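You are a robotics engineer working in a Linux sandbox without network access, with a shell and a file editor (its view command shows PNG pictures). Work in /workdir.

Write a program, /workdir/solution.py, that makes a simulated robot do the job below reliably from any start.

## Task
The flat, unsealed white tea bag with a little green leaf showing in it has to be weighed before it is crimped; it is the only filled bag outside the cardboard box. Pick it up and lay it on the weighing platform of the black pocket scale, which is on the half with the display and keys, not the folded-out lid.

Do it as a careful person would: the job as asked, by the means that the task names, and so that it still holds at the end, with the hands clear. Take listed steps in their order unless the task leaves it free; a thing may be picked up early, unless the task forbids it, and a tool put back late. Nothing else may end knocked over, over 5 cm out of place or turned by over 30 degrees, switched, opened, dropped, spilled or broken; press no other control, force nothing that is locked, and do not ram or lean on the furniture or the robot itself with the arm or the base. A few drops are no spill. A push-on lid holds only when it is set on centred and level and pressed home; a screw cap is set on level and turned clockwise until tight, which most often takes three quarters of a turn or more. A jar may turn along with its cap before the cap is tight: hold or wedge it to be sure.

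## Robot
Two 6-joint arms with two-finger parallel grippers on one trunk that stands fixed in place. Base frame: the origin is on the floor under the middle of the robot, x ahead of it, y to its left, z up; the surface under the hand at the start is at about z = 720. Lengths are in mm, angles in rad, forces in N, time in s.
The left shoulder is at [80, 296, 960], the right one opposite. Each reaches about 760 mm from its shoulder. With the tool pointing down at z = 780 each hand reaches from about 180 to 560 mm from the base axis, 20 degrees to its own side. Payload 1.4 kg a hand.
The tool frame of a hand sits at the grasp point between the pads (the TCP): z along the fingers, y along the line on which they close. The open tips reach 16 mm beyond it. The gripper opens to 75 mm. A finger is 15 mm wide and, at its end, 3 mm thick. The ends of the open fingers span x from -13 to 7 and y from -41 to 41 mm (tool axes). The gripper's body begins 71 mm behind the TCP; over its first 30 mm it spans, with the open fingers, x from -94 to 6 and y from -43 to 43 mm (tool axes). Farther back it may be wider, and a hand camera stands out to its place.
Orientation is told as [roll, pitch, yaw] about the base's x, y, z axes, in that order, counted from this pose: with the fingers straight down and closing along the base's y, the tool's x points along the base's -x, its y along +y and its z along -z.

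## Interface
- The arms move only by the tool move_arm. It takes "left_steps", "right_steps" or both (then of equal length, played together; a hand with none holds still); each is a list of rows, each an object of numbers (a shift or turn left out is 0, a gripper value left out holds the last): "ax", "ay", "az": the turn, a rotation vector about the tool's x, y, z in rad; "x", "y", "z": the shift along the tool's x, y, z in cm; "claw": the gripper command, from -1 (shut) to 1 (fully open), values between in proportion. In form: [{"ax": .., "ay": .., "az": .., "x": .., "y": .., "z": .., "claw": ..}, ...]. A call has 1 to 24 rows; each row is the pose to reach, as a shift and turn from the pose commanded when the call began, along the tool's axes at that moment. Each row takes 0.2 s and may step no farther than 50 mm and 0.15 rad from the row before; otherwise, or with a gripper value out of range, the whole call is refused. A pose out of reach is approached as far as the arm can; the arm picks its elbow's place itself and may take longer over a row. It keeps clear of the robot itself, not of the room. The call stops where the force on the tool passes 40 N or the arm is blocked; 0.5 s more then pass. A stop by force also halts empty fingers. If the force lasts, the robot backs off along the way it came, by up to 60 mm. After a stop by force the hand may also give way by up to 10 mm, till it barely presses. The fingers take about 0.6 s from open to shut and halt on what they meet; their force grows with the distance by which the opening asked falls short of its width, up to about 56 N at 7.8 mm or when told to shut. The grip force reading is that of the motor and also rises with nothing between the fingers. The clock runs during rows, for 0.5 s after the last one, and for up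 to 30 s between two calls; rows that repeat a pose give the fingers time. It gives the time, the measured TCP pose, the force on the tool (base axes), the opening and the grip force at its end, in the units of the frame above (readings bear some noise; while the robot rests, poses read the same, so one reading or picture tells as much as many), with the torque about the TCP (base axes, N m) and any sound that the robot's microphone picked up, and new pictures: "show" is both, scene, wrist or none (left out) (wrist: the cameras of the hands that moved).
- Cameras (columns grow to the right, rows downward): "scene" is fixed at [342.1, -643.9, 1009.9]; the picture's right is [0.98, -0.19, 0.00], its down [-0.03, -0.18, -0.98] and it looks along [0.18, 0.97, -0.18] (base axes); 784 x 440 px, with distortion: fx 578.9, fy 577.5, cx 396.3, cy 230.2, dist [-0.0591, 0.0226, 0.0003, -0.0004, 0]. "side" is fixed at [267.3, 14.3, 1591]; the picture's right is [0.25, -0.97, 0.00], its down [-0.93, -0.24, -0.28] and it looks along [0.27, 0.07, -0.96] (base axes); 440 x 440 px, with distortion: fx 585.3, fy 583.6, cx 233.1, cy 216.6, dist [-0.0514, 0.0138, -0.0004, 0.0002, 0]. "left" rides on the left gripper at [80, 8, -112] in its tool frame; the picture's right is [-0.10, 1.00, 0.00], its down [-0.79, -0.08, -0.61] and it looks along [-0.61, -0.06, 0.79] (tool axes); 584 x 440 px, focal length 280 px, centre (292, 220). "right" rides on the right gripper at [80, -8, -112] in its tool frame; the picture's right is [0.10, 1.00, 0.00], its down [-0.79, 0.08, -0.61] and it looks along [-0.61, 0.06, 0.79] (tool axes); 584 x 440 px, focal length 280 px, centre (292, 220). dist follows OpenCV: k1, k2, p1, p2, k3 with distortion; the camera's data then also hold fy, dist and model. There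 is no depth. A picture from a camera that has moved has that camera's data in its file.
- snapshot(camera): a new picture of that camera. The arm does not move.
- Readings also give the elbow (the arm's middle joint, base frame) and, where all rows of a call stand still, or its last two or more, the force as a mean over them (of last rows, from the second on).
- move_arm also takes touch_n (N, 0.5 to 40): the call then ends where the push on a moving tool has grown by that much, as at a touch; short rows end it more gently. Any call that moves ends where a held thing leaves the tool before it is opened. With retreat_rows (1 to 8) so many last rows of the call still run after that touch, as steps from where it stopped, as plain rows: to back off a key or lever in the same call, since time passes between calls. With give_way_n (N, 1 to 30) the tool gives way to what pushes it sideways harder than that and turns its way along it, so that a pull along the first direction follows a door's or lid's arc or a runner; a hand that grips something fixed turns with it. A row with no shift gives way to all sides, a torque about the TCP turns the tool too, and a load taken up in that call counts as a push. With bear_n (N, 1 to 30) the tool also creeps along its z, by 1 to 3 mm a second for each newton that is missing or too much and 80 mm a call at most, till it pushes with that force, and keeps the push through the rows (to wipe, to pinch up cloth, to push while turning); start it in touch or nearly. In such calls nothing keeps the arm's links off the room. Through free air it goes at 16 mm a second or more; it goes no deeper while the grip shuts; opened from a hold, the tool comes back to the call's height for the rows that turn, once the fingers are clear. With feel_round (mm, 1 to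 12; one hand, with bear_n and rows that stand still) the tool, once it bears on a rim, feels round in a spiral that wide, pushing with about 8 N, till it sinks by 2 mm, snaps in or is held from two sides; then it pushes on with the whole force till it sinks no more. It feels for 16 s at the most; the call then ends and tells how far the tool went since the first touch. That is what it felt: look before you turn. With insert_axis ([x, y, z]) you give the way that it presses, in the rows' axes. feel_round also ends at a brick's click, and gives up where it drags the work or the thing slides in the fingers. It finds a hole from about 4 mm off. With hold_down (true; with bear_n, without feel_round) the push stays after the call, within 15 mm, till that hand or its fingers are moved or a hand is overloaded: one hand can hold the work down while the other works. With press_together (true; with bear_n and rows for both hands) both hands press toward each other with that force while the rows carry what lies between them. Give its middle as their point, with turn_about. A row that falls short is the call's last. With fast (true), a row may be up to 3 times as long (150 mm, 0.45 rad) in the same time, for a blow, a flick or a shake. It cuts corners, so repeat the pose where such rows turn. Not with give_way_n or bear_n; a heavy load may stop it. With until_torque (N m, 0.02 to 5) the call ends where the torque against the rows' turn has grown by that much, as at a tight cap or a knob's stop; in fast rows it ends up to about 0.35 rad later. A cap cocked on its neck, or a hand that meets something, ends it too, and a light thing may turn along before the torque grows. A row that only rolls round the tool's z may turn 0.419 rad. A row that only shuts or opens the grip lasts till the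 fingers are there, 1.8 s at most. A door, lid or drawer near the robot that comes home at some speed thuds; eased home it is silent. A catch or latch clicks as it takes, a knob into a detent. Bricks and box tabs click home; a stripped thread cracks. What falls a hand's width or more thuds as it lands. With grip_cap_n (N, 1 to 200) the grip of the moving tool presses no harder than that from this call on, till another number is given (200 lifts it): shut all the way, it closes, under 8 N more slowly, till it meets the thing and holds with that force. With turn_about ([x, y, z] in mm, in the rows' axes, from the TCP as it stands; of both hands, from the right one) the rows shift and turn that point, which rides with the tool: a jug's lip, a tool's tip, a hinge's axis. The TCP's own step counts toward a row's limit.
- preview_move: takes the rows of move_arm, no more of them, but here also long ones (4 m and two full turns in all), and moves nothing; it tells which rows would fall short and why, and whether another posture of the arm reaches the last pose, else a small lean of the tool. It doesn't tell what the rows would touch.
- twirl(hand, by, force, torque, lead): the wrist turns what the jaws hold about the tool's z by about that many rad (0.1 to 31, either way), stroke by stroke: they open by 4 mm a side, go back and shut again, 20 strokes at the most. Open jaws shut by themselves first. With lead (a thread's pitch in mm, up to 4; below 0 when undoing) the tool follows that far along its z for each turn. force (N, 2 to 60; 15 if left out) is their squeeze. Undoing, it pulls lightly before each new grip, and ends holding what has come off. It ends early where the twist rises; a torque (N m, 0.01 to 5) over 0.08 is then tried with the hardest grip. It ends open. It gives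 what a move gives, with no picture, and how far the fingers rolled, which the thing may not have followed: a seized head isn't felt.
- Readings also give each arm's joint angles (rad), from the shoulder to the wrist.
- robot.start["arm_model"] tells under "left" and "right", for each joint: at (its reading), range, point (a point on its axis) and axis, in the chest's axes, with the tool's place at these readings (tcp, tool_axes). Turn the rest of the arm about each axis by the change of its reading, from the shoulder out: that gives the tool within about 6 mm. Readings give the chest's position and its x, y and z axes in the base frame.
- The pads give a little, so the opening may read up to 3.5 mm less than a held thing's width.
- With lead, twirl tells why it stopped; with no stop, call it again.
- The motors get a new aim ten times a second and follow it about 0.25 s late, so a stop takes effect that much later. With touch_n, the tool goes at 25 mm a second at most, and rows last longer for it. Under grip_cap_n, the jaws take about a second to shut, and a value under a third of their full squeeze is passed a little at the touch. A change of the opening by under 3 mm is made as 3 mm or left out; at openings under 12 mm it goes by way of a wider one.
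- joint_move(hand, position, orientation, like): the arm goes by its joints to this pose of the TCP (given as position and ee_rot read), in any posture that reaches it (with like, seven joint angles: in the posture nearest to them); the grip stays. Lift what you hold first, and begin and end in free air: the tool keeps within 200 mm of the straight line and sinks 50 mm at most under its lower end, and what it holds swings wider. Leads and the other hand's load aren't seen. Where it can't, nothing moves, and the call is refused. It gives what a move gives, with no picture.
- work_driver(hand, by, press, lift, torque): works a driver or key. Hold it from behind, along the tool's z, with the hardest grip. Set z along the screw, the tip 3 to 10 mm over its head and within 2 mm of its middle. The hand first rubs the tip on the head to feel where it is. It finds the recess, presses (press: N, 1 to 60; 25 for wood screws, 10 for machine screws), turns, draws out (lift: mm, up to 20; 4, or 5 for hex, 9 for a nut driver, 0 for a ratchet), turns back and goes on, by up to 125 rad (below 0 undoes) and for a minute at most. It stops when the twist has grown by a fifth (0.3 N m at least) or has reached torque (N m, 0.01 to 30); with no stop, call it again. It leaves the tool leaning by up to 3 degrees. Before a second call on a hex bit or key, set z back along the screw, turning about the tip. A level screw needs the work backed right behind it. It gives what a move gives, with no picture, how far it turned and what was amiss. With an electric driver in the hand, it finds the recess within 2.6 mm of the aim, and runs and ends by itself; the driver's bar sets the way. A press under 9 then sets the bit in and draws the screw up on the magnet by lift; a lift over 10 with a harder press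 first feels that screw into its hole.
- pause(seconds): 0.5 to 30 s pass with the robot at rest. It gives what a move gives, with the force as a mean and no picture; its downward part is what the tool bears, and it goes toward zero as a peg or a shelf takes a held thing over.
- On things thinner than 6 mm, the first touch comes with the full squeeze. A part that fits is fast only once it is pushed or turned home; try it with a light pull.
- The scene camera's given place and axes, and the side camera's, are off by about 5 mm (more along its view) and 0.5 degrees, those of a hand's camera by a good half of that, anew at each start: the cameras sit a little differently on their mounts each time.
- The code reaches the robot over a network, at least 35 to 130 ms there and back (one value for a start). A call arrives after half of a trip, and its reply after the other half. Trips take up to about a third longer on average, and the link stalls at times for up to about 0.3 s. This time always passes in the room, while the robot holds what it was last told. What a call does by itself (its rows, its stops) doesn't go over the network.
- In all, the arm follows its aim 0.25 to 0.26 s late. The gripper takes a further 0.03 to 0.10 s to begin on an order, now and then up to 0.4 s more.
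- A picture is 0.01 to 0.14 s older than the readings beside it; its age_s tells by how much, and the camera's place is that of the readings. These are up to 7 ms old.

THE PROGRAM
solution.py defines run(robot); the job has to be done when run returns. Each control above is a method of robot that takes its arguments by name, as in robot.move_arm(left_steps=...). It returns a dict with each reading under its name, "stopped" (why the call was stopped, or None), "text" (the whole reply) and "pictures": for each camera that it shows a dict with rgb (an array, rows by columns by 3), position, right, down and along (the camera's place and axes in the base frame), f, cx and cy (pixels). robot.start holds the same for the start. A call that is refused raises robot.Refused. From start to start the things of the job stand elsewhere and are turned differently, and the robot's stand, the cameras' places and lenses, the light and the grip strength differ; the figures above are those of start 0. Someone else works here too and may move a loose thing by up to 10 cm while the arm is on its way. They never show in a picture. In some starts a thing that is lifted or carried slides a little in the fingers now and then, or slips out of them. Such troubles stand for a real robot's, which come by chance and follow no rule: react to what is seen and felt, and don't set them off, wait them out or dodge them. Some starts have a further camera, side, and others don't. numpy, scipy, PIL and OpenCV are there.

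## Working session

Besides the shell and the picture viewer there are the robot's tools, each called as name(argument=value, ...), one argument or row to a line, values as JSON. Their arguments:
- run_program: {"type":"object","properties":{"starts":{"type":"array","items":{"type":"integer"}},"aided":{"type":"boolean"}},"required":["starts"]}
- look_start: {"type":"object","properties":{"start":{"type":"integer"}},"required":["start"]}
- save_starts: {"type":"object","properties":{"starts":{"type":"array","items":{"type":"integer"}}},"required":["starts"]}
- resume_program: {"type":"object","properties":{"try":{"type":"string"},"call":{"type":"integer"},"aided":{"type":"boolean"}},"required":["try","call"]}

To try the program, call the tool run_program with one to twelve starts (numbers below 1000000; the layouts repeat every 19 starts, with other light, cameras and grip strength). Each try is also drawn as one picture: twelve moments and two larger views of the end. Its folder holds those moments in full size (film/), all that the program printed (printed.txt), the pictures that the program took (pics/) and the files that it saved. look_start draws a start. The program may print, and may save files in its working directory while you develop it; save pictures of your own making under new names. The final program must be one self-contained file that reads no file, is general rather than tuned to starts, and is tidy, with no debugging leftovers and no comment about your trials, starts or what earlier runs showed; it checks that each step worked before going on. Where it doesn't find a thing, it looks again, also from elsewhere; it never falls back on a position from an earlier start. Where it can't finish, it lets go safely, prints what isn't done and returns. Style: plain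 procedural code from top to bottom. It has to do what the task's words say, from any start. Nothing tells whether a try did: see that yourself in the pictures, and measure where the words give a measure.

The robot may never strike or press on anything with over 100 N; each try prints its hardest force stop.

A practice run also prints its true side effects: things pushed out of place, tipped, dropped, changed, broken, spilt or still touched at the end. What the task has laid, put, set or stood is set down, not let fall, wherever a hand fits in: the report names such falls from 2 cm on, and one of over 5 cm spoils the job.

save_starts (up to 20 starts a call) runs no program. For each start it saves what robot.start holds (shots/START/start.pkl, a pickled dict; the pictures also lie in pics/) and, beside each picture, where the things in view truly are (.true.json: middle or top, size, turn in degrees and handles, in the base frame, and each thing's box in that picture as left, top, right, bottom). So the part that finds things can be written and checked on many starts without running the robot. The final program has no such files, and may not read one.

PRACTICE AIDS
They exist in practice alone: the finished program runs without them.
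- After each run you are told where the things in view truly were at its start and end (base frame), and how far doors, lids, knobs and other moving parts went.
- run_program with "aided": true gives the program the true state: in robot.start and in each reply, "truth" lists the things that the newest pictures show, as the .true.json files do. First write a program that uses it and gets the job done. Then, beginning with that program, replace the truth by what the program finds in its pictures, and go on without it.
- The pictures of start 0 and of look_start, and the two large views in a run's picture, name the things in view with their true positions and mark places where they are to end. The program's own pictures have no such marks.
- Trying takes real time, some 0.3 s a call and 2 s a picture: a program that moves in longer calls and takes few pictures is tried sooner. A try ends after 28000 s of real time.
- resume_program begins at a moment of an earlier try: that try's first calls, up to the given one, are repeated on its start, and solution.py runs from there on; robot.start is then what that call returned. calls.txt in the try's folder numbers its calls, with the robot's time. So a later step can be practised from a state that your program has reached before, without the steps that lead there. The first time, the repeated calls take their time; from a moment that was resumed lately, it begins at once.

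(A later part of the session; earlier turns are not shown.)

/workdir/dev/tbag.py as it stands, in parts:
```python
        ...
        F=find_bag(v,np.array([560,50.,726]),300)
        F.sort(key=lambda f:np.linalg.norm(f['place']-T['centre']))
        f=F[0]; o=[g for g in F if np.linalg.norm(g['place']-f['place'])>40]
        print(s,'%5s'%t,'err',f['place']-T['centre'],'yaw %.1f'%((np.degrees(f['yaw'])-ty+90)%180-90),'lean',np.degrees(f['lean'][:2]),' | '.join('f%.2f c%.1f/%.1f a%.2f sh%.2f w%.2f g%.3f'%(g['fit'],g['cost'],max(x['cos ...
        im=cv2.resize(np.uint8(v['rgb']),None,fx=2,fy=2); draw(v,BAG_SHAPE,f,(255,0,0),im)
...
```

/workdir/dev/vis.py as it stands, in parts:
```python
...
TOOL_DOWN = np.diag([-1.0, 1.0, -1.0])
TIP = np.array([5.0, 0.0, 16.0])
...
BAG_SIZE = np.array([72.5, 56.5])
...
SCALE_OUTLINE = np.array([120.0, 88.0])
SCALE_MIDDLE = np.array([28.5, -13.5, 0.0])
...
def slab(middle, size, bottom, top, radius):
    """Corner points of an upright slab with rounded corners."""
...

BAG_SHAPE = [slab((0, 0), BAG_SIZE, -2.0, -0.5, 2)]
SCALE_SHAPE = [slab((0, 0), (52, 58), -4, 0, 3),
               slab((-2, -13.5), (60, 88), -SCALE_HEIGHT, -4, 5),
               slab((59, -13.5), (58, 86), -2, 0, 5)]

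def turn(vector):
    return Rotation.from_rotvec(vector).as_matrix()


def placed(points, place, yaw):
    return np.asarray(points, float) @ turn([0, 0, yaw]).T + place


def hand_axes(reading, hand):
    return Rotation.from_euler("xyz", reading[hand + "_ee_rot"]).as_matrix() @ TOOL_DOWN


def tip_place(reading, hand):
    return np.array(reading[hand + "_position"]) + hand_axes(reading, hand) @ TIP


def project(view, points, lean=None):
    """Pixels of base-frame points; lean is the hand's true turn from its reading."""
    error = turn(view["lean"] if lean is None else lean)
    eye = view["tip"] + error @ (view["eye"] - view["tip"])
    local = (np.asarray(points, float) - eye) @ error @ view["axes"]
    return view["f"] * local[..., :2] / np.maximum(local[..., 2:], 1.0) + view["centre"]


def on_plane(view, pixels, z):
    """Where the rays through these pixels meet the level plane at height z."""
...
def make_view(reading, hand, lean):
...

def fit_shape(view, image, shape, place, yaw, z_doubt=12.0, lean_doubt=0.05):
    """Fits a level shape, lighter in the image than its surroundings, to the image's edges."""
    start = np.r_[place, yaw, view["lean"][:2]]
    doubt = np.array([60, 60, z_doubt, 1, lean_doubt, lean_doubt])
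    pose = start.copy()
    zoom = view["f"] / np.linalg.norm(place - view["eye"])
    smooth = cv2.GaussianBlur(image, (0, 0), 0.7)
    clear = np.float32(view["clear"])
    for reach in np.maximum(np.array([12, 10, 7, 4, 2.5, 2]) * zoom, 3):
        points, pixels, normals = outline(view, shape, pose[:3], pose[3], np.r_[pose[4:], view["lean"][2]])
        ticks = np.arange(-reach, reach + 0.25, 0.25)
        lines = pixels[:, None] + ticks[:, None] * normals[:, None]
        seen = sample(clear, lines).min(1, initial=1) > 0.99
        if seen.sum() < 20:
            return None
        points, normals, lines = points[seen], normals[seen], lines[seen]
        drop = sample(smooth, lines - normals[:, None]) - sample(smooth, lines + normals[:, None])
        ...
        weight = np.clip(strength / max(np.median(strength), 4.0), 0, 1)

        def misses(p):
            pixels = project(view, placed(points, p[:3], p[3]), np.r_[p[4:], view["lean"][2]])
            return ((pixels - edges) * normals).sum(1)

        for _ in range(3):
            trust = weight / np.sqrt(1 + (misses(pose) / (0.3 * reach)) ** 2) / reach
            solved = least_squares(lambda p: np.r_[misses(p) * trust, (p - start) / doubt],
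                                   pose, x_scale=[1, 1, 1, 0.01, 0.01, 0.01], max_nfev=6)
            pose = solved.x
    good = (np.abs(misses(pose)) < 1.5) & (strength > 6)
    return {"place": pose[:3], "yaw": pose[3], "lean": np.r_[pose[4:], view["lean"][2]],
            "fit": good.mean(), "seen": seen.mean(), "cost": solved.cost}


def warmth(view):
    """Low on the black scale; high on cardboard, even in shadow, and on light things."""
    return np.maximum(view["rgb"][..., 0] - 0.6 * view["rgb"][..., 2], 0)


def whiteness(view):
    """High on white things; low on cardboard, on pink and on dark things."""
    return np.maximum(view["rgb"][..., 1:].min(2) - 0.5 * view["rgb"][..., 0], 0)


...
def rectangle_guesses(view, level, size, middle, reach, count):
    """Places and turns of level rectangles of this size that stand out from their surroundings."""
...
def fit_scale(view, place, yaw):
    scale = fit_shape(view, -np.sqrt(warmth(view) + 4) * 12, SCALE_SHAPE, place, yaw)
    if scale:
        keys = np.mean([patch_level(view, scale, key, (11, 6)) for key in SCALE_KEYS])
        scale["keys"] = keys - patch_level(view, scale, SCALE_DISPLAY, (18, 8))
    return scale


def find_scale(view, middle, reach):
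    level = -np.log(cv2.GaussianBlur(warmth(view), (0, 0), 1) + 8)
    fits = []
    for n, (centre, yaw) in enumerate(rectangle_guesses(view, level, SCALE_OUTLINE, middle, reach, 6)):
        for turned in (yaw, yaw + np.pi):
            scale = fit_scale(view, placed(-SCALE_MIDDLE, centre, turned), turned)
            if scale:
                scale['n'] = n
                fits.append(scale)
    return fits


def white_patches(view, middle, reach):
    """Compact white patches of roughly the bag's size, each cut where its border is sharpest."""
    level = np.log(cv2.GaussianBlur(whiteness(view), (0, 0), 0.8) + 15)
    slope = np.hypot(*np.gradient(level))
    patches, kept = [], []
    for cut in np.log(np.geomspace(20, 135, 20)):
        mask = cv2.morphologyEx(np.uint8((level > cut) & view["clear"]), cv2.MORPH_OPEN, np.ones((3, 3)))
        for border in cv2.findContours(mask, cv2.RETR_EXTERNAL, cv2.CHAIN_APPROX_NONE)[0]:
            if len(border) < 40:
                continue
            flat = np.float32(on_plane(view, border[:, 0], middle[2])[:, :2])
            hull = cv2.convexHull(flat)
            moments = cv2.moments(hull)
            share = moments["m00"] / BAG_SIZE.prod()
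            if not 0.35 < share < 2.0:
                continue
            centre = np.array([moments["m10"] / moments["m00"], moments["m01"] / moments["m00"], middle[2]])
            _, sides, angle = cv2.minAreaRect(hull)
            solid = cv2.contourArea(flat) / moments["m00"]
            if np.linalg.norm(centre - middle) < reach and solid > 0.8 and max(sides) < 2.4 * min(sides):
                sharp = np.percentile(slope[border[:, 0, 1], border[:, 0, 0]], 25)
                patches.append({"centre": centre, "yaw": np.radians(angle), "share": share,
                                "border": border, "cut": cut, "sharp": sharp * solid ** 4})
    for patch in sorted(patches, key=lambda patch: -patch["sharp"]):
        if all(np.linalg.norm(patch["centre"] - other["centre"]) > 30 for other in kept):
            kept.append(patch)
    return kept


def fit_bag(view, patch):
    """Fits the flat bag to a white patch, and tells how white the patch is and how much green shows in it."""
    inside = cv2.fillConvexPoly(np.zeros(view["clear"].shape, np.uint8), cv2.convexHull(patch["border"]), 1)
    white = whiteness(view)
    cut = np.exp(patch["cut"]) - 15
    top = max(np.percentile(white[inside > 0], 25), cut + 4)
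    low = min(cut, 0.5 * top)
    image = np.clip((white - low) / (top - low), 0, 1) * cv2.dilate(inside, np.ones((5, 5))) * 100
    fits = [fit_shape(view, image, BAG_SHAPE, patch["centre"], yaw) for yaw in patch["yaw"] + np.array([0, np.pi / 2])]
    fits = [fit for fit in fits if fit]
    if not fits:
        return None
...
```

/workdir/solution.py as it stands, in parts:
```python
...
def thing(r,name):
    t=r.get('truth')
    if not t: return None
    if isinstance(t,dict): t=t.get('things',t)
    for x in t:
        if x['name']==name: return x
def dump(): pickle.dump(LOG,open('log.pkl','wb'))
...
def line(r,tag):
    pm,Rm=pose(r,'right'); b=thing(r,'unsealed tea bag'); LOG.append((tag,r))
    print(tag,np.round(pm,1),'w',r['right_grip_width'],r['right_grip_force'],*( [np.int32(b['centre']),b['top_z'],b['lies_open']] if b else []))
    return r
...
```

```bash
cd /workdir; python - <<'E'
s=open('dev/vis.py').read()
a=s.index('def white_patches')
s=s[:a]+'''def white_patches(view, middle, reach):
    """Compact white patches of roughly the bag's size, each cut where its border is steepest."""
    white = cv2.GaussianBlur(whiteness(view), (0, 0), 0.8)
    slope = np.hypot(*np.gradient(white)) + 0.01
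    free = cv2.erode(np.uint8(view["clear"]), np.ones((5, 5)), borderValue=0) > 0
    patches, kept = [], []
    for cut in np.geomspace(8, 120, 24):
        mask = cv2.morphologyEx(np.uint8((white > cut) & view["clear"]), cv2.MORPH_OPEN, np.ones((3, 3)))
        for contour in cv2.findContours(mask, cv2.RETR_EXTERNAL, cv2.CHAIN_APPROX_NONE)[0]:
            border = contour[free[contour[:, 0, 1], contour[:, 0, 0]], 0]
            if len(border) < 40:
                continue
            flat = np.float32(on_plane(view, contour[:, 0], middle[2])[:, :2])
            moments = cv2.moments(cv2.convexHull(flat))
            share = moments["m00"] / BAG_SIZE.prod()
            if not 0.35 < share < 2.2:
                continue
            centre = np.array([moments["m10"] / moments["m00"], moments["m01"] / moments["m00"], middle[2]])
            solid = cv2.contourArea(flat) / moments["m00"]
            at = border[:, 1], border[:, 0]
            steep = np.percentile(slope[at], 25)
            if np.linalg.norm(centre - middle) < reach and solid > 0.7 and steep > 0.05 * (cut + 15):
                patches.append({"centre": centre, "yaw": np.radians(cv2.minAreaRect(flat)[2]), "share": share,
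                                "border": border, "inset": np.clip((white[at] - cut) / slope[at], 0, 1.5),
                                "steep": steep * solid ** 2, "sharp": steep / (cut + 15)})
    for patch in sorted(patches, key=lambda patch: -patch["steep"]):
        if all(np.linalg.norm(patch["centre"] - other["centre"]) > 30 for other in kept):
            kept.append(patch)
    return kept


def fit_bag(view, patch):
    """Fits the flat bag's place and turn, and the hand's lean, to the border of a white patch."""
    zoom = view["f"] / np.linalg.norm(patch["centre"] - view["eye"])

    def misses(pose):
        corners = project(view, placed(BAG_CORNERS, pose[:3], pose[3]), np.r_[pose[4:], view["lean"][2]])
        sides = corners[:4] - np.roll(corners[:4], 1, 0)
        normals = sides[:, ::-1] * [-1, 1] / np.linalg.norm(sides, axis=1, keepdims=True)
        return (patch["border"] @ normals.T - (corners @ normals.T).max(0)).max(1) + patch["inset"]

    fits = []
    for yaw in patch["yaw"] + np.array([0, np.pi / 2]):
        start = np.r_[patch["centre"], yaw, view["lean"][:2]]
        pose, spread = start, 10.0
        for _ in range(4):
            trust = 1 / np.sqrt(1 + (misses(pose) / spread) ** 2) / spread / np.sqrt(len(patch["border"]) / 20)
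            pose = least_squares(lambda p: np.r_[misses(p) * trust, (p - start) / DOUBT],
                                 pose, x_scale=[1, 1, 1, 0.01, 0.01, 0.01], max_nfev=10).x
            spread = max(1.5 * np.mean(np.abs(misses(pose))), 0.4)
        rough = np.mean(np.abs(misses(pose))) / zoom
        fits.append({"place": pose[:3], "yaw": pose[3], "lean": np.r_[pose[4:], view["lean"][2]], "rough": rough,
                     "cost": 8 * np.log(rough + 0.3) + np.sum(((pose - start) / DOUBT)[2:] ** 2)})
    bag = min(fits, key=lambda fit: fit["cost"])
    inside = cv2.fillConvexPoly(np.zeros(view["clear"].shape, np.uint8), cv2.convexHull(patch["border"]), 1)
    red, green, blue = (view["rgb"][(inside > 0) & view["clear"]] + 1).T
    leaf = (2 * green - red - blue) / green
    bag.update(patch=patch, white=np.median(np.minimum(green, blue) / red),
               green=np.percentile(leaf, 90) - np.median(leaf), fits=fits)
    return bag


def find_bag(view, middle, reach):
    return [fit_bag(view, patch) for patch in white_patches(view, middle, reach)]
'''
s=s.replace('''BAG_SHAPE = [slab((0, 0), BAG_SIZE, -2.0, -0.5, 2)]
''','''BAG_SHAPE = [slab((0, 0), BAG_SIZE, -2.0, -0.5, 2)]
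BAG_CORNERS = np.array([[*(BAG_SIZE / 2 * side), z] for z in (-0.5, -2.0) for side in ((1, 1), (-1, 1), (-1, -1), (1, -1))])
DOUBT = np.array([100, 100, 12, 2, 0.05, 0.05])
''')
open('dev/vis.py','w').write(s)
t=open('dev/tbag.py').read()
t=t.replace("f%.2f c","r%.2f c").replace("g['fit'],g['cost']","g['rough'],g['cost']").replace("F.sort(key=lambda f:np.linalg.norm(f['place']-T['centre']))","F.sort(key=lambda f:f['cost'])")
open('dev/tbag.py','w').write(t)
E
python dev/tbag.py
```

```text
0 Rover err [ -1.3  -1.9 -11.6] yaw 3.0 lean [-1.4 -2.4] r0.23 c-3.0/14.0 a0.91 sh0.31 w1.02 g0.056 | r1.93 c6.5/13.3 a0.36 sh0.16 w0.94 g0.015 0.1s
0  Bfar err [13.7 -0.7 -6.8] yaw 3.1 lean [ 0.4 -1.8] r0.17 c-5.2/13.6 a0.86 sh0.33 w1.03 g0.056 | r7.35 c16.9/17.1 a0.43 sh0.07 w0.76 g0.026 0.1s
0 Bnear err [14.1 -0.2 -5.8] yaw 2.9 lean [ 0.5 -1.5] r0.15 c-5.8/10.8 a0.82 sh0.32 w1.03 g0.054 | r1.30 c3.8/5.2 a0.61 sh0.15 w0.93 g0.039 0.1s
1 Rover err [ 0.7  1.7 -7.3] yaw 0.6 lean [-2.4 -0.8] r0.22 c-4.0/14.8 a1.02 sh0.30 w0.89 g0.046 | r2.37 c10.2/11.2 a0.57 sh0.18 w0.86 g0.012 0.1s
1  Bfar err [4.7 1.5 0.8] yaw 0.6 lean [-2.4 -1. ] r0.17 c-5.1/14.3 a1.02 sh0.33 w0.89 g0.032 | r2.26 c9.1/10.2 a0.48 sh0.09 w0.89 g0.030 0.1s
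1 Bnear err [5.  2.4 2.9] yaw 0.3 lean [-2.3 -0.5] r0.15 c-5.8/11.8 a1.10 sh0.34 w0.89 g0.042 | r1.43 c4.6/6.1 a0.62 sh0.13 w0.84 g0.059 0.2s
2 Rover err [ 5.6  3.7 -7.1] yaw 1.0 lean [-2.1  0.2] r0.23 c-4.1/14.4 a1.01 sh0.28 w1.00 g0.047 | r14.43 c21.9/22.0 a1.94 sh0.45 w0.98 g0.012 0.1s
2  Bfar err [6.9 8.  3.3] yaw 0.6 lean [-2.1  0.4] r0.18 c-5.2/13.8 a1.11 sh0.30 w1.01 g0.053 | r1.21 c8.1/14.8 a0.46 sh0.25 w1.05 g0.017 0.2s
2 Bnear err [8.  8.6 4.2] yaw 0.5 lean [-2.2  0.8] r0.17 c-5.4/11.4 a1.21 sh0.28 w1.01 g0.053 | r1.28 c4.1/4.4 a0.60 sh0.12 w0.94 g0.026 0.1s
3 Rover err [ 2.8  0.4 -8.9] yaw 1.5 lean [ 0.7 -2.1] r0.20 c-4.3/13.5 a0.88 sh0.32 w0.90 g0.039 | r1.16 c4.8/15.9 a1.32 sh0.06 w1.04 g0.025 0.1s
3  Bfar err [15.7 -2.9 -6.8] yaw 1.0 lean [ 1.3 -1.5] r0.15 c-5.5/13.4 a0.86 sh0.35 w0.89 g0.039 | r3.68 c11.1/11.4 a0.38 sh0.06 w1.00 g0.019 0.1s
3 Bnear err [15.9 -2.  -4.6] yaw 0.7 lean [ 1.3 -1.3] r0.13 c-6.1/10.9 a0.84 sh0.37 w0.89 g0.038 | r0.79 c2.9/3.4 a0.59 sh0.08 w0.85 g0.043 0.1s
4 Rover err [-2.2 25.  -2.1] yaw 2.0 lean [-4.6  2.2] r0.31 c-0.6/15.3 a1.20 sh0.30 w0.97 g0.056 | r12.30 c20.4/20.4 a0.38 sh0.20 w0.84 g0.229 0.1s
4  Bfar err [ 135.8 -196.3    4.8] yaw -75.7 lean [3.1 1. ] r0.45 c-0.7/2.2 a0.90 sh0.12 w1.08 g0.026 | r0.22 c-0.5/14.9 a1.51 sh0.33 w0.97 g0.051 0.2s
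4 Bnear err [ 2.4 27.5 14.3] yaw 2.0 lean [-4.9  2.8] r0.23 c0.0/13.7 a1.97 sh0.32 w0.97 g0.051 | r2.33 c7.9/7.9 a0.65 sh0.16 w0.81 g0.231 0.1s
5 Rover err [  7.6  -1.3 -12.5] yaw 0.5 lean [ 0.  -2.1] r0.19 c-3.9/13.4 a0.87 sh0.35 w1.01 g0.054 | r0.65 c0.8/9.6 a0.65 sh0.07 w1.11 g0.055 0.1s
5  Bfar err [16.4 -2.8 -8.5] yaw 0.3 lean [-0.  -1.9] r0.15 c-5.3/13.3 a0.85 sh0.37 w1.01 g0.052 | r0.30 c-2.3/2.6 a0.60 sh0.14 w1.07 g0.039 0.2s
5 Bnear err [17.1 -1.5 -5.8] yaw 0.0 lean [ 0.  -1.7] r0.13 c-6.0/10.5 a0.82 sh0.38 w1.02 g0.052 | r1.15 c3.4/3.9 a0.66 sh0.12 w0.94 g0.032 0.1s
6 Rover err [ 0.8  8.3 -5.7] yaw 2.4 lean [-3.1  0.2] r0.24 c-3.4/14.8 a1.05 sh0.22 w1.01 g0.017 0.1s
6  Bfar err [4.6 7.8 5.8] yaw 1.9 lean [-2.7  0.5] r0.21 c-4.3/14.3 a1.16 sh0.26 w1.02 g0.017 | r1.52 c7.9/10.1 a0.48 sh0.07 w1.01 g0.036 0.1s
6 Bnear err [5.6 8.4 6.5] yaw 1.6 lean [-2.6  0.9] r0.17 c-4.9/11.7 a1.30 sh0.26 w1.02 g0.020 | r4.72 c13.3/16.0 a0.39 sh0.12 w0.71 g0.024 0.1s
7 Rover err [-4.4 16.7 -6.3] yaw 1.4 lean [-3.  1.] r0.23 c-3.4/14.9 a1.09 sh0.35 w1.00 g0.046 0.1s
7  Bfar err [ 0.5 14.6  3.3] yaw 1.6 lean [-3.5  0.9] r0.18 c-4.3/14.3 a1.16 sh0.37 w1.00 g0.050 | r2.36 c8.1/10.7 a0.91 sh0.15 w0.96 g0.025 0.1s
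7 Bnear err [ 2.1 14.4  4.9] yaw 1.5 lean [-3.6  1.3] r0.15 c-4.4/11.9 a1.30 sh0.36 w1.00 g0.054 | r2.04 c6.9/7.5 a0.40 sh0.22 w0.85 g0.185 0.1s
8 Rover err [-2.9  5.9 -2.9] yaw 1.5 lean [-2.3  0. ] r0.18 c-5.1/14.8 a1.04 sh0.32 w0.92 g0.049 | r6.21 c15.2/17.9 a0.38 sh0.15 w1.00 g0.025 0.1s
8  Bfar err [1.5 5.2 2.1] yaw 1.2 lean [-1.8  0.2] r0.15 c-5.9/13.9 a1.08 sh0.36 w0.93 g0.048 | r1.76 c7.9/9.1 a0.50 sh0.09 w0.92 g0.021 0.2s
8 Bnear err [2.6 5.8 4.2] yaw 1.1 lean [-1.8  0.4] r0.13 c-6.2/11.4 a1.17 sh0.34 w0.93 g0.049 | r1.91 c8.1/8.9 a0.45 sh0.06 w0.75 g0.032 0.1s
9 Rover err [11.9  6.2 -8.2] yaw -2.7 lean [-3.8 -0.8] r0.25 c-2.5/14.9 a1.03 sh0.25 w0.96 g0.046 0.1s
9  Bfar err [ 9.2 10.1  1.9] yaw -1.6 lean [-5.3 -1.5] r0.21 c-1.8/14.8 a1.09 sh0.27 w0.98 g0.046 | r0.21 c-1.4/6.5 a0.56 sh0.12 w1.04 g0.019 0.1s
9 Bnear err [ 9.3 11.6  3.2] yaw -1.9 lean [-5.1 -0.9] r0.18 c-2.6/12.8 a1.18 sh0.27 w0.98 g0.048 | r1.04 c2.5/3.5 a0.67 sh0.08 w0.90 g0.026 0.2s
```

```bash
cd /workdir; python - <<'E'
s=open('dev/vis.py').read()
a=s.index('    bag = min(fits, key=lambda fit: fit["cost"])')
s=s[:a]+'''    bag = min(fits, key=lambda fit: fit["cost"])
    inside = cv2.fillConvexPoly(np.zeros(view["clear"].shape, np.uint8), cv2.convexHull(patch["border"]), 1)
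    around = cv2.dilate(inside, np.ones((9, 9))) > inside
    red, green, blue = (view["rgb"][(inside > 0) & view["clear"]] + 1).T
    leaf = (2 * green - red - blue) / green
    bag["light"] = np.median(green) / (np.median(view["rgb"][around & view["clear"], 1]) + 1)
    bag["cost"] -= 40 * min(patch["sharp"], 0.25) + 60 * min(np.percentile(leaf, 90) - np.median(leaf), 0.05)
    bag["patch"] = patch
    return bag


def find_bag(view, middle, reach, worst):
    """The white patch near this place that is most like the bag, if it is like it at all."""
    bags = [fit_bag(view, patch) for patch in white_patches(view, middle, reach)]
    bag = min((bag for bag in bags if bag["light"] > 1 and bag["cost"] < worst),
              key=lambda bag: bag["cost"], default=None)
    if bag and bag["rough"] < FLAT:
        edges = fit_shape(dict(view, lean=bag["lean"]), whiteness(view), BAG_SHAPE, bag["place"], bag["yaw"], (2, 2))
        if edges and edges["fit"] > 0.9:
            bag.update(edges)
    return bag
'''
s=s.replace('def fit_shape(view, image, shape, place, yaw, z_doubt=12.0, lean_doubt=0.05):','def fit_shape(view, image, shape, place, yaw, reaches):')
s=s.replace('    doubt = np.array([60, 60, z_doubt, 1, lean_doubt, lean_doubt])\n','').replace('(p - start) / doubt]','(p - start) / DOUBT]')
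s=s.replace('np.array([12, 10, 7, 4, 2.5, 2]) * zoom','np.array(reaches) * zoom').replace(', "cost": solved.cost}','}')
s=s.replace('SCALE_SHAPE, place, yaw)\n','SCALE_SHAPE, place, yaw, (12, 10, 7, 4, 2.5, 2))\n')
s=s.replace('DOUBT = ','FLAT = 0.5\nDOUBT = ')
a=s.index('def find_scale'); b=s.index('def white_patches')
s=s[:a]+'''def find_scale(view, middle, reach):
    """The open scale near this place, with light keys and a dark display where they belong."""
    level = -np.log(cv2.GaussianBlur(warmth(view), (0, 0), 1) + 8)
    found = []
    for centre, yaw in rectangle_guesses(view, level, SCALE_OUTLINE, middle, reach, 6):
        for turned in (yaw, yaw + np.pi):
            scale = fit_scale(view, placed(-SCALE_MIDDLE, centre, turned), turned)
            if scale and scale["fit"] > 0.5 and scale["keys"] > 0.9:
                found.append(scale)
    return max(found, key=lambda scale: scale["fit"], default=None)


'''+s[b:]
open('dev/vis.py','w').write(s)
E
cat > dev/mot.py <<'E'


def heading(angle):
    return np.array([np.cos(angle), np.sin(angle), 0.0])


def stance(azimuth, tilt):
    """Tool axes with the fingers leaning out towards this azimuth and closing on a level line."""
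    return turn([0, 0, azimuth]) @ turn([0, -tilt, 0]) @ TOOL_DOWN


def bearing(place):
    """Azimuth of a place, seen from the right arm's base."""
    return np.arctan2(place[1] - ARM_BASE[1], place[0] - ARM_BASE[0])


def rows_for(reading, hand, shift, spin, step):
    """Rows that shift the fingertips and turn the hand about them; both are given in base axes."""
    axes = hand_axes(reading, hand)
    count = int(np.clip(np.ceil(max(np.linalg.norm(shift) / step, np.linalg.norm(spin) / 0.08)), 1, 23))
    rows = []
    for share in np.arange(1, count + 1) / count:
        rotation = axes.T @ spin * share
        offset = axes.T @ shift * share + TIP - turn(rotation) @ TIP
        rows.append(dict(zip(("x", "y", "z", "ax", "ay", "az"), map(float, np.r_[offset / 10, rotation]))))
    return rows


def nudge(robot, arm, shift, spin=(0, 0, 0), step=10, opening=None):
    rows = rows_for(arm["reading"], "right", np.asarray(shift, float), np.asarray(spin, float), step)
    rows.append(dict(rows[-1]))
    if opening is not None:
        rows = [dict(row, claw=opening / 37.5 - 1) for row in rows]
    arm["reading"] = robot.move_arm(right_steps=rows, show="wrist")


def spin_to(reading, hand, axes):
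    return Rotation.from_matrix(axes @ hand_axes(reading, hand).T).as_rotvec()


def go_to(robot, arm, place, axes, step=25, opening=None):
    reading = arm["reading"]
    nudge(robot, arm, place - tip_place(reading, "right"), spin_to(reading, "right", axes), step, opening)


def set_fingers(robot, arm, opening):
    arm["reading"] = robot.move_arm(right_steps=[{"claw": opening / 37.5 - 1}] * 4, show="wrist")


def press(robot, arm, force):
    """Bends the soft arm's aim so that the tips bear straight down without skidding; below 0 it lets up."""
    out = heading(bearing(tip_place(arm["reading"], "right")))
    nudge(robot, arm, -force * (8 * UP + 6 * out), force * 0.025 * np.cross(UP, out), step=5)


def current_view(arm):
    return make_view(arm["reading"], "right", arm["lean"])


def note_lean(arm, thing):
    arm["lean"] = hand_axes(arm["reading"], "right").T @ thing["lean"]


def levelled(arm, azimuth, tilt):
    """The axes to ask for so that both fingertips truly lie at the same height."""
    axes = stance(azimuth, tilt)
    return turn(-heading(azimuth) * (heading(azimuth) @ axes @ arm["lean"])) @ axes


def park_left(robot):
    reading = robot.start
    shift = LEFT_PARK - tip_place(reading, "left")
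    return robot.move_arm(left_steps=rows_for(reading, "left", shift, spin_to(reading, "left", stance(-0.4, 0.1)), 25))


UP = np.array([0.0, 0.0, 1.0])
ARM_BASE = np.array([60.0, -300.0])
LEFT_PARK = np.array([330.0, 340.0, 905.0])
E
cat > dev/dbg.py <<'E'


import pickle, sys
np.set_printoptions(precision=1, suppress=True, linewidth=200)
LOG = []
def true_thing(r, name):
    return next((t for t in r.get("truth") or [] if t["name"] == name), None)
class Spy:
    def __init__(self, robot):
        self.robot = robot; self.start = robot.start; self.Refused = robot.Refused; LOG.append(("start", robot.start))
    def __getattr__(self, name):
        def call(**kw):
            r = getattr(self.robot, name)(**kw)
            if name != "preview_move":
                f = sys._getframe(1); names = []
                while f and f.f_code.co_name != "run": names.append(f.f_code.co_name); f = f.f_back
                LOG.append(("<".join(names), r))
            return r
        return call
_run = run
def run(robot):
    try: _run(Spy(robot))
    finally: pickle.dump(LOG, open("log.pkl", "wb"))
E
cat > dev/e6.py <<'E'


def say(arm, tag):
    r = arm["reading"]; b = true_thing(r, "unsealed tea bag")
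    return f"{tag} {np.int32(np.round(tip_place(r,'right')))} " + (f"bag{np.int32(b['centre'])}{b['lies_open']}" if b else "")

def run(robot):
    arm = {"reading": park_left(robot), "lean": np.zeros(3)}
    go_to(robot, arm, np.array([450, -20, 880.]), stance(0.35, 0.38), opening=6)
    view = current_view(arm)
    bag = find_bag(view, np.array([560, 50, 726.]), 260, -8)
    print(robot.preview_move(right_steps=rows_for(arm["reading"], "right", np.array([300, 0, -100.]), np.zeros(3), 100))) if bag["place"][1]<150 else 0
    for W, F, daz in TESTS:
        az = bearing(bag["place"]) + np.radians(daz); tilt = np.radians(38 if daz else 35)
        for back, up in ((50, 100), (10, 45)):
            go_to(robot, arm, bag["place"] - back * heading(az) + up * UP, levelled(arm, az, tilt), opening=W)
            bag = find_bag(current_view(arm), bag["place"], 120, 5)
            if bag["rough"] < FLAT: note_lean(arm, bag)
        go_to(robot, arm, bag["place"] - 3 * heading(az) + 8 * UP, levelled(arm, az, tilt), step=8)
        print((W, F, daz), "rough %.2f lean" % bag["rough"], np.degrees(bag["lean"][:2]), bag["place"], say(arm, "low"), end=" ")
        press(robot, arm, F + 1); print(say(arm, "press"), end=" ")
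        set_fingers(robot, arm, 0); r = arm["reading"]; print(say(arm, "shut"), "W", r["right_grip_width"], end=" ")
        press(robot, arm, -F)
        nudge(robot, arm, 35 * UP); print(say(arm, "lift"), end=" ")
        nudge(robot, arm, -(tip_place(arm["reading"], "right")[2] - tip_place(r, "right")[2] + 5) * UP, step=6); print(say(arm, "down"), end=" ")
        set_fingers(robot, arm, 18)
        nudge(robot, arm, 50 * UP); print(say(arm, "end"))
TESTS = [(18, 4, 0), (18, 4, -25), (26, 4, 0)]
E
cat dev/vis.py dev/mot.py dev/e6.py dev/dbg.py > solution.py; python -c "import solution"
```

```text
(no output)
```

run_program(
  starts=[1,4,3,9],
  aided=true,
)

```text
start 1: the program ran to its end; ended at 79 s after 32 calls; force stops 0; side effects: none; picture: runs/007_start1/film.png
truly, at the start (base frame, mm): unsealed tea bag middle [499.0, 163.0, 725.0], its own corners [[521.0, 203.0, 726.0], [467.0, 196.0, 726.0], [477.0, 127.0, 725.0], [531.0, 134.0, 725.0]], 100% lying open; scale platform top [629.0, -59.0, 740.0], turned 84.0 degrees; dried leaf middle [486.0, 88.0, 724.0], turned 8.0 degrees; dried leaf middle [474.0, 76.0, 724.0], turned 45.0 degrees; dried leaf middle [551.0, 344.0, 724.0], turned -15.0 degrees; dried leaf middle [545.0, 398.0, 724.0], turned 15.0 degrees; crimping iron jaw middle [501.0, 7.0, 735.0], turned to 16.0 degrees (shut 16.0, open 0.0); mini crimping iron middle [532.0, -12.0, 735.0], turned 93.0 degrees; plastic plate middle [665.0, 160.0, 734.0], turned -90.0 degrees; dried leaf middle [621.0, 405.0, 724.0], turned -28.0 degrees; plastic spoon middle [669.0, 126.0, 730.0], turned 71.0 degrees; dried leaf middle [601.0, 478.0, 724.0], turned -55.0 degrees; leaf sack middle [627.0, -307.0, 908.0],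 turned -90.0 degrees; scale lid middle [648.0, -1.0, 739.0], turned to 180.0 degrees (shut 0.0, open 180.0); pocket scale middle [642.0, -62.0, 732.0], turned 84.0 degrees; scale tare key middle [668.0, -46.0, 737.0], slid to -0.0 (shut 0.0, open 2.0)
truly, at the end (base frame, mm): unsealed tea bag middle [489.0, 140.0, 727.0], its own corners [[515.0, 168.0, 724.0], [464.0, 166.0, 739.0], [472.0, 104.0, 729.0], [515.0, 131.0, 734.0]], 76% lying open; scale platform top [629.0, -59.0, 740.0], turned 84.0 degrees; dried leaf middle [486.0, 88.0, 724.0], turned 8.0 degrees; dried leaf middle [474.0, 76.0, 724.0], turned 45.0 degrees; crimping iron jaw middle [501.0, 7.0, 735.0], turned to 16.0 degrees (shut 16.0, open 0.0); mini crimping iron middle [532.0, -12.0, 735.0], turned 93.0 degrees; plastic plate middle [665.0, 160.0, 734.0], turned -90.0 degrees; plastic spoon middle [669.0, 126.0, 730.0], turned 71.0 degrees; scale lid middle [648.0, -1.0, 739.0], turned to 180.0 degrees (shut 0.0, open 180.0); dried leaf middle [551.0, 344.0, 724.0], turned -15.0 degrees; pocket scale middle [642.0, -62.0, 732.0], turned 84.0 degrees; scale tare key middle [668.0, -46.0, 737.0], slid to -0.0 (shut 0.0, open 2.0); dried leaf middle [545.0, 398.0, 724.0], turned 15.0 degrees; scale power key middle [679.0, -47.0, 737.0], slid to -0.0 (shut 0.0, open 2.0); dried leaf middle [827.0, 89.0, 724.0], turned -82.0 degrees; dried leaf middle [818.0, 28.0, 724.0], turned -125.0 degrees
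truly, parts that move: crimping iron jaw turns from 16 (shut) to 0 (open) degrees: 16 at the start, 16 to 16 on the way, 16 at the end; scale lid turns from 0 (shut) to 180 (open) degrees: 180 at the start, 180 to 180 on the way, 180 at the end; scale tare key slides from 0 (shut) to 2 (open) mm: -0 at the start, -0 to -0 on the way, -0 at the end; scale power key slides from 0 (shut) to 2 (open) mm: -0 at the start, -0 to -0 on the way, -0 at the end; crimping iron switch slides from 0 (shut) to 7 (open) mm: 7 at the start, 7 to 7 on the way, 7 at the end
(18, 4, 0) rough 0.14 lean [-2.1 -0.2] [503.3 167.8 726.9] low [499 167 735] bag[499 163 725]1.0 press [497 166 728] bag[499 163 725]1.0 shut [499 164 728] bag[497 165 726]0.93 W 0.0 lift [499 165 730] bag[497 165 726]0.95 down [500 165 729] bag[497 165 726]0.95 end [491 157 743] bag[497 153 727]0.98
(18, 4, -25) rough 1.40 lean [-3.1  1.4] [508.  157.1 720.2] low [507 159 731] bag[498 153 725]1.0 press [507 159 728] bag[499 153 725]0.99 shut [508 158 728] bag[502 154 727]0.75 W 1.5 lift [506 154 740] bag[497 149 730]0.79 down [508 156 739] bag[499 153 729]0.84 end [505 153 773] bag[494 146 727]0.84
(26, 4, 0) rough 2.82 lean [-1.9  0.2] [506.7 159.3 715.4] low [506 158 730] bag[498 149 725]0.84 press [507 159 728] bag[500 152 725]0.86 shut [509 158 727] bag[500 152 729]0.62 W 1.5 lift [505 154 741] bag[495 146 733]0.75 down [506 155 733] bag[496 147 728]0.73 end [502 150 764] bag[489 140 727]0.76

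start 4: the program ran to its end; ended at 68 s after 33 calls; force stops 1, the hardest at 40 N; side effects: none; picture: runs/007_start4/film.png
truly, at the start (base frame, mm): unsealed tea bag middle [499.0, 113.0, 725.0], its own corners [[521.0, 153.0, 726.0], [467.0, 146.0, 726.0], [477.0, 76.0, 725.0], [531.0, 84.0, 725.0]], 100% lying open; scale platform top [663.0, -106.0, 740.0], turned -151.0 degrees; crimping iron jaw middle [501.0, -43.0, 735.0], turned to 16.0 degrees (shut 16.0, open 0.0); dried leaf middle [474.0, 26.0, 724.0], turned 45.0 degrees; dried leaf middle [486.0, 38.0, 724.0], turned 8.0 degrees; mini crimping iron middle [532.0, -62.0, 735.0], turned 93.0 degrees; scale lid middle [605.0, -123.0, 739.0], turned to 180.0 degrees (shut 0.0, open 180.0); scale power key middle [624.0, -72.0, 737.0], slid to -0.0 (shut 0.0, open 2.0); scale tare key middle [629.0, -81.0, 737.0], slid to -0.0 (shut 0.0, open 2.0); leaf sack middle [627.0, -357.0, 908.0], turned -90.0 degrees; pocket scale middle [658.0, -94.0, 732.0], turned -151.0 degrees; plastic plate middle [665.0, 110.0, 734.0], turned -90.0 degrees; plastic spoon middle [669.0, 76.0, 730.0], turned 71.0 degrees
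truly, at the end (base frame, mm): unsealed tea bag middle [502.0, 113.0, 727.0], its own corners [[524.0, 142.0, 726.0], [486.0, 141.0, 727.0], [480.0, 80.0, 724.0], [529.0, 102.0, 728.0]], 69% lying open; scale platform top [663.0, -106.0, 740.0], turned -151.0 degrees; dried leaf middle [486.0, 38.0, 724.0], turned 8.0 degrees; dried leaf middle [474.0, 26.0, 724.0], turned 45.0 degrees; crimping iron jaw middle [501.0, -43.0, 735.0], turned to 16.0 degrees (shut 16.0, open 0.0); mini crimping iron middle [532.0, -62.0, 735.0], turned 93.0 degrees; plastic plate middle [665.0, 110.0, 734.0], turned -90.0 degrees; plastic spoon middle [669.0, 76.0, 730.0], turned 71.0 degrees; scale power key middle [624.0, -72.0, 737.0], slid to -0.0 (shut 0.0, open 2.0); scale tare key middle [629.0, -81.0, 737.0], slid to -0.0 (shut 0.0, open 2.0); scale lid middle [605.0, -123.0, 739.0], turned to 180.0 degrees (shut 0.0, open 180.0); pocket scale middle [658.0, -94.0, 732.0], turned -151.0 degrees; dried leaf middle [621.0, 354.0, 724.0], turned -28.0 degrees; dried leaf middle [827.0, 39.0, 724.0], turned -82.0 degrees; dried leaf middle [818.0, -22.0, 724.0], turned -125.0 degrees; dried leaf middle [833.0, 15.0, 724.0], turned -115.0 degrees
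truly, parts that move: crimping iron jaw turns from 16 (shut) to 0 (open) degrees: 16 at the start, 16 to 16 on the way, 16 at the end; scale lid turns from 0 (shut) to 180 (open) degrees: 180 at the start, 180 to 180 on the way, 180 at the end; scale power key slides from 0 (shut) to 2 (open) mm: -0 at the start, -0 to -0 on the way, -0 at the end; scale tare key slides from 0 (shut) to 2 (open) mm: -0 at the start, -0 to -0 on the way, -0 at the end; crimping iron switch slides from 0 (shut) to 7 (open) mm: 7 at the start, 7 to 7 on the way, 7 at the end
, 725.0]}, {'name': 'dried leaf', 'centre': [486.0, 38.0, 724.0], 'size': [24.0, 6.0, 1.0], 'yaw': 8.0, 'tilt': 0, 'foot_top_z': [723.0, 725.0]}, {'name': 'scale lid', 'centre': [605.0, -123.0, 739.0], 'handles': [[580.0, -137.0, 739.0]], 'moves': 'turns', 'axis': [0.48, -0.88, 0.0], 'pivot': [631.0, -108.0, 741.0], 'now': 180.0, 'shut_open': [0.0, 180.0]}, {'name': 'scale power key', 'centre': [624.0, -72.0, 737.0], 'handles': [[624.0, -72.0, 738.0]], 'moves': 'slides', 'axis': [0.0, 0.0, -1.0], 'now': -0.0, 'shut_open': [0.0, 2.0]}, {'name': 'scale tare key', 'centre': [629.0, -81.0, 737.0], 'handles': [[629.0, -81.0, 738.0]], 'moves': 'slides', 'axis': [0.0, 0.0, -1.0], 'now': -0.0, 'shut_open': [0.0, 2.0]}, {'name': 'pocket scale', 'centre': [658.0, -94.0, 732.0], 'size': [60.0, 88.0, 17.0], 'yaw': -151.0, 'tilt': 0, 'foot_top_z': [723.0, 740.0]}, {'name': 'plastic spoon', 'centre': [669.0, 76.0, 730.0], 'size': [152.0, 33.0, 11.0], 'yaw': 71.0, 'tilt': 4, 'foot_top_z': [720.0, 741.0]}, {'name': 'plastic plate', 'centre': [665.0, 110.0, 734.0], 'size': [262.0, 262.0, 20.0], 'yaw': -90.0, 'tilt': 0, 'foot_top_z': [723.0, 744.0]}, {'name': 'dried leaf', 'centre': [621.0, 354.0, 724.0], 'size': [29.0, 9.0, 1.0], 'yaw':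 -28.0, 'tilt': 0, 'foot_top_z': [723.0, 725.0]}, {'name': 'leaf sack', 'centre': [627.0, -357.0, 908.0], 'size': [204.0, 128.0, 370.0], 'yaw': -90.0, 'tilt': 0, 'foot_top_z': [723.0, 1093.0]}, {'name': 'dried leaf', 'centre': [818.0, -22.0, 724.0], 'size': [17.0, 6.0, 1.0], 'yaw': -125.0, 'tilt': 0, 'foot_top_z': [723.0, 725.0]}], 'pictures': {}}
(18, 4, 0) rough 0.14 lean [-5.6  3.8] [499.1 145.1 736.7] low [497 143 746] bag[499 113 725]1.0 press [493 142 740] bag[499 113 725]1.0 shut [494 142 740] bag[497 115 725]0.96 W 0.0 lift [493 139 754] bag[496 116 725]0.97 down [494 141 747] bag[496 116 725]0.97 end [492 138 783] bag[496 116 725]0.97
(18, 4, -25) rough 0.73 lean [-6.5  7.4] [506.  143.7 728.2] low [506 146 743] bag[501 118 725]0.96 press [505 147 740] bag[501 118 725]0.99 shut [505 147 740] bag[503 119 726]0.77 W 1.6 lift [500 139 744] bag[496 110 726]0.79 down [502 141 748] bag[498 112 727]0.81 end [500 137 782] bag[498 112 726]0.85
(26, 4, 0) rough 2.32 lean [-5.1  4.7] [506.6 150.3 725.6] low [508 150 743] bag[502 116 725]0.85 press [507 152 740] bag[503 117 725]0.85 shut [508 151 740] bag[504 117 727]0.61 W 1.7 lift [505 146 757] bag[496 108 740]0.6 down [508 150 743] bag[501 113 727]0.61 end [484 126 744] bag[502 113 727]0.69

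start 3: the program ran to its end; ended at 69 s after 32 calls; force stops 0; side effects: none; picture: runs/007_start3/film.png
truly, at the start (base frame, mm): unsealed tea bag middle [499.0, 163.0, 725.0], its own corners [[521.0, 203.0, 726.0], [467.0, 196.0, 726.0], [477.0, 127.0, 725.0], [531.0, 134.0, 725.0]], 100% lying open; scale platform top [645.0, -47.0, 740.0], turned -102.0 degrees; crimping iron jaw middle [501.0, 7.0, 735.0], turned to 16.0 degrees (shut 16.0, open 0.0); dried leaf middle [474.0, 76.0, 724.0], turned 45.0 degrees; dried leaf middle [486.0, 88.0, 724.0], turned 8.0 degrees; mini crimping iron middle [532.0, -12.0, 735.0], turned 93.0 degrees; scale power key middle [594.0, -53.0, 737.0], slid to -0.0 (shut 0.0, open 2.0); scale tare key middle [604.0, -56.0, 737.0], slid to -0.0 (shut 0.0, open 2.0); scale lid middle [620.0, -102.0, 739.0], turned to 180.0 degrees (shut 0.0, open 180.0); leaf sack middle [627.0, -307.0, 908.0], turned -90.0 degrees; pocket scale middle [632.0, -42.0, 732.0], turned -102.0 degrees; dried leaf middle [551.0, 344.0, 724.0], turned -15.0 degrees; dried leaf middle [545.0, 398.0, 724.0], turned 15.0 degrees; plastic plate middle [665.0, 160.0, 734.0], turned -90.0 degrees
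truly, at the end (base frame, mm): unsealed tea bag middle [493.0, 144.0, 727.0], its own corners [[514.0, 181.0, 733.0], [463.0, 162.0, 734.0], [468.0, 121.0, 724.0], [516.0, 116.0, 732.0]], 79% lying open; scale platform top [645.0, -47.0, 740.0], turned -102.0 degrees; dried leaf middle [474.0, 76.0, 724.0], turned 45.0 degrees; dried leaf middle [486.0, 88.0, 724.0], turned 8.0 degrees; crimping iron jaw middle [501.0, 7.0, 735.0], turned to 16.0 degrees (shut 16.0, open 0.0); mini crimping iron middle [532.0, -12.0, 735.0], turned 93.0 degrees; scale power key middle [594.0, -53.0, 737.0], slid to -0.0 (shut 0.0, open 2.0); scale tare key middle [604.0, -56.0, 737.0], slid to -0.0 (shut 0.0, open 2.0); plastic plate middle [665.0, 160.0, 734.0], turned -90.0 degrees; plastic spoon middle [669.0, 126.0, 730.0], turned 71.0 degrees; pocket scale middle [632.0, -42.0, 732.0], turned -102.0 degrees; scale lid middle [620.0, -102.0, 739.0], turned to 180.0 degrees (shut 0.0, open 180.0); dried leaf middle [551.0, 344.0, 724.0], turned -15.0 degrees; dried leaf middle [545.0, 398.0, 724.0], turned 15.0 degrees; dried leaf middle [621.0, 405.0, 724.0], turned -28.0 degrees; dried leaf middle [601.0, 478.0, 724.0], turned -55.0 degrees
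truly, parts that move: crimping iron jaw turns from 16 (shut) to 0 (open) degrees: 16 at the start, 16 to 16 on the way, 16 at the end; scale power key slides from 0 (shut) to 2 (open) mm: -0 at the start, -0 to -0 on the way, -0 at the end; scale tare key slides from 0 (shut) to 2 (open) mm: -0 at the start, -0 to -0 on the way, -0 at the end; scale lid turns from 0 (shut) to 180 (open) degrees: 180 at the start, 180 to 180 on the way, 180 at the end; crimping iron switch slides from 0 (shut) to 7 (open) mm: 7 at the start, 7 to 7 on the way, 7 at the end
(18, 4, 0) rough 0.13 lean [ 4.  -4.2] [494.3 147.4 687. ] low [503 159 721] bag[505 170 725]1.0 press [505 161 719] bag[508 173 725]1.0 shut [505 161 720] bag[506 172 727]0.82 W 1.5 lift [500 155 723] bag[499 165 727]0.79 down [499 156 722] bag[499 165 727]0.8 end [493 149 749] bag[497 156 727]0.86
(18, 4, -25) rough 2.18 lean [ 0.7 -5.6] [480.8 125.4 703.3] low [491 133 722] bag[497 155 727]0.87 press [489 131 721] bag[496 154 727]0.87 shut [489 130 720] bag[495 149 729]0.67 W 1.5 lift [481 121 730] bag[488 138 731]0.77 down [485 127 734] bag[493 144 736]0.77 end [480 122 763] bag[493 144 727]0.79
(26, 4, 0) rough 2.38 lean [ 2.1 -3.3] [473.2 100.1 711.2] low [476 105 721] bag[493 144 727]0.79 press [475 104 719] bag[493 144 727]0.79 shut [480  98 719] bag[493 144 727]0.79 W 0.0 lift [473  94 736] bag[493 144 727]0.79 down [477  98 730] bag[493 144 727]0.79 end [474  95 762] bag[493 144 727]0.79

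start 9: the program ran to its end; ended at 62 s after 33 calls; force stops 0; side effects: none; picture: runs/007_start9/film.png
truly, at the start (base frame, mm): unsealed tea bag middle [499.0, 113.0, 725.0], its own corners [[521.0, 153.0, 726.0], [467.0, 146.0, 726.0], [477.0, 76.0, 725.0], [531.0, 84.0, 725.0]], 100% lying open; scale platform top [596.0, -82.0, 740.0], turned 0.0 degrees; dried leaf middle [486.0, 38.0, 724.0], turned 8.0 degrees; dried leaf middle [474.0, 26.0, 724.0], turned 45.0 degrees; crimping iron jaw middle [501.0, -43.0, 735.0], turned to 16.0 degrees (shut 16.0, open 0.0); mini crimping iron middle [532.0, -62.0, 735.0], turned 93.0 degrees; dried leaf middle [552.0, 294.0, 724.0], turned -15.0 degrees; dried leaf middle [545.0, 348.0, 724.0], turned 15.0 degrees; pocket scale middle [594.0, -95.0, 732.0], turned 0.0 degrees; scale tare key middle [613.0, -119.0, 737.0], slid to -0.0 (shut 0.0, open 2.0); scale power key middle [613.0, -130.0, 737.0], slid to -0.0 (shut 0.0, open 2.0); plastic plate middle [665.0, 110.0, 734.0], turned -90.0 degrees; plastic spoon middle [669.0, 76.0, 730.0], turned 71.0 degrees; dried leaf middle [621.0, 354.0, 724.0], turned -28.0 degrees; scale lid middle [655.0, -95.0, 739.0], turned to 180.0 degrees (shut 0.0, open 180.0); leaf sack middle [627.0, -357.0, 908.0], turned -90.0 degrees
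truly, at the end (base frame, mm): unsealed tea bag middle [491.0, 97.0, 727.0], its own corners [[519.0, 120.0, 725.0], [473.0, 129.0, 724.0], [467.0, 65.0, 732.0], [517.0, 85.0, 734.0]], 72% lying open; scale platform top [596.0, -82.0, 740.0], turned 0.0 degrees; dried leaf middle [486.0, 38.0, 724.0], turned 8.0 degrees; dried leaf middle [474.0, 26.0, 724.0], turned 45.0 degrees; crimping iron jaw middle [501.0, -43.0, 735.0], turned to 16.0 degrees (shut 16.0, open 0.0); plastic plate middle [666.0, 110.0, 734.0], turned -91.0 degrees; plastic spoon middle [669.0, 75.0, 730.0], turned 71.0 degrees; mini crimping iron middle [532.0, -62.0, 735.0], turned 93.0 degrees; dried leaf middle [552.0, 294.0, 724.0], turned -15.0 degrees; pocket scale middle [594.0, -95.0, 732.0], turned 0.0 degrees; dried leaf middle [545.0, 348.0, 724.0], turned 15.0 degrees; scale lid middle [655.0, -95.0, 739.0], turned to 180.0 degrees (shut 0.0, open 180.0); scale tare key middle [613.0, -119.0, 737.0], slid to -0.0 (shut 0.0, open 2.0); scale power key middle [613.0, -130.0, 737.0], slid to -0.0 (shut 0.0, open 2.0); dried leaf middle [621.0, 354.0, 724.0], turned -28.0 degrees; dried leaf middle [827.0, 39.0, 724.0], turned -82.0 degrees
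truly, parts that move: crimping iron jaw turns from 16 (shut) to 0 (open) degrees: 16 at the start, 16 to 16 on the way, 16 at the end; scale tare key slides from 0 (shut) to 2 (open) mm: -0 at the start, -0 to -0 on the way, -0 at the end; scale power key slides from 0 (shut) to 2 (open) mm: -0 at the start, -0 to -0 on the way, -0 at the end; scale lid turns from 0 (shut) to 180 (open) degrees: 180 at the start, 180 to 180 on the way, 180 at the end; crimping iron switch slides from 0 (shut) to 7 (open) mm: 7 at the start, 7 to 7 on the way, 7 at the end
z': [723.0, 746.0]}, {'name': 'dried leaf', 'centre': [486.0, 38.0, 724.0], 'size': [24.0, 6.0, 1.0], 'yaw': 8.0, 'tilt': 0, 'foot_top_z': [723.0, 725.0]}, {'name': 'pocket scale', 'centre': [594.0, -95.0, 732.0], 'size': [60.0, 88.0, 17.0], 'yaw': 0.0, 'tilt': 0, 'foot_top_z': [723.0, 740.0]}, {'name': 'scale tare key', 'centre': [613.0, -119.0, 737.0], 'handles': [[613.0, -119.0, 738.0]], 'moves': 'slides', 'axis': [0.0, 0.0, -1.0], 'now': -0.0, 'shut_open': [0.0, 2.0]}, {'name': 'scale power key', 'centre': [613.0, -130.0, 737.0], 'handles': [[613.0, -130.0, 738.0]], 'moves': 'slides', 'axis': [0.0, 0.0, -1.0], 'now': -0.0, 'shut_open': [0.0, 2.0]}, {'name': 'scale lid', 'centre': [655.0, -95.0, 739.0], 'handles': [[683.0, -94.0, 739.0]], 'moves': 'turns', 'axis': [-0.01, 1.0, 0.0], 'pivot': [625.0, -95.0, 741.0], 'now': 180.0, 'shut_open': [0.0, 180.0]}, {'name': 'dried leaf', 'centre': [545.0, 348.0, 724.0], 'size': [16.0, 7.0, 1.0], 'yaw': 15.0, 'tilt': 0, 'foot_top_z': [723.0, 725.0]}, {'name': 'dried leaf', 'centre': [552.0, 294.0, 724.0], 'size': [12.0, 5.0, 1.0], 'yaw': -15.0, 'tilt': 0, 'foot_top_z': [723.0, 725.0]}, {'name': 'plastic spoon', 'centre': [669.0, 76.0, 730.0], 'size': [152.0, 33.0, 11.0], 'yaw':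 71.0, 'tilt': 4, 'foot_top_z': [720.0, 741.0]}, {'name': 'plastic plate', 'centre': [665.0, 110.0, 734.0], 'size': [262.0, 262.0, 20.0], 'yaw': -90.0, 'tilt': 0, 'foot_top_z': [723.0, 744.0]}, {'name': 'dried leaf', 'centre': [621.0, 354.0, 724.0], 'size': [29.0, 9.0, 1.0], 'yaw': -28.0, 'tilt': 0, 'foot_top_z': [723.0, 725.0]}], 'pictures': {}}
(18, 4, 0) rough 0.15 lean [-4.7 -0.7] [502.9 128.8 726.4] low [501 129 735] bag[501 115 725]1.0 press [500 129 731] bag[501 115 725]1.0 shut [501 128 731] bag[504 115 726]0.88 W 1.2 lift [494 121 737] bag[495 108 727]0.88 down [496 123 737] bag[497 109 727]0.86 end [496 124 778] bag[496 109 726]0.89
(18, 4, -25) rough 1.69 lean [-5.1  0.8] [515.5 123.2 717.7] low [513 124 733] bag[501 112 726]0.89 press [513 125 730] bag[502 113 726]0.87 shut [514 125 730] bag[505 113 727]0.73 W 1.4 lift [509 118 734] bag[499 106 727]0.76 down [509 118 734] bag[499 106 727]0.76 end [507 116 773] bag[496 101 727]0.81
(26, 4, 0) rough 2.85 lean [-4.2  0.1] [510.5 134.  707.8] low [511 131 731] bag[496 102 726]0.81 press [510 131 729] bag[496 102 726]0.81 shut [514 129 728] bag[497 103 727]0.71 W 1.5 lift [514 128 733] bag[496 103 727]0.69 down [514 128 732] bag[496 103 727]0.69 end [504 125 764] bag[491  97 727]0.72
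```

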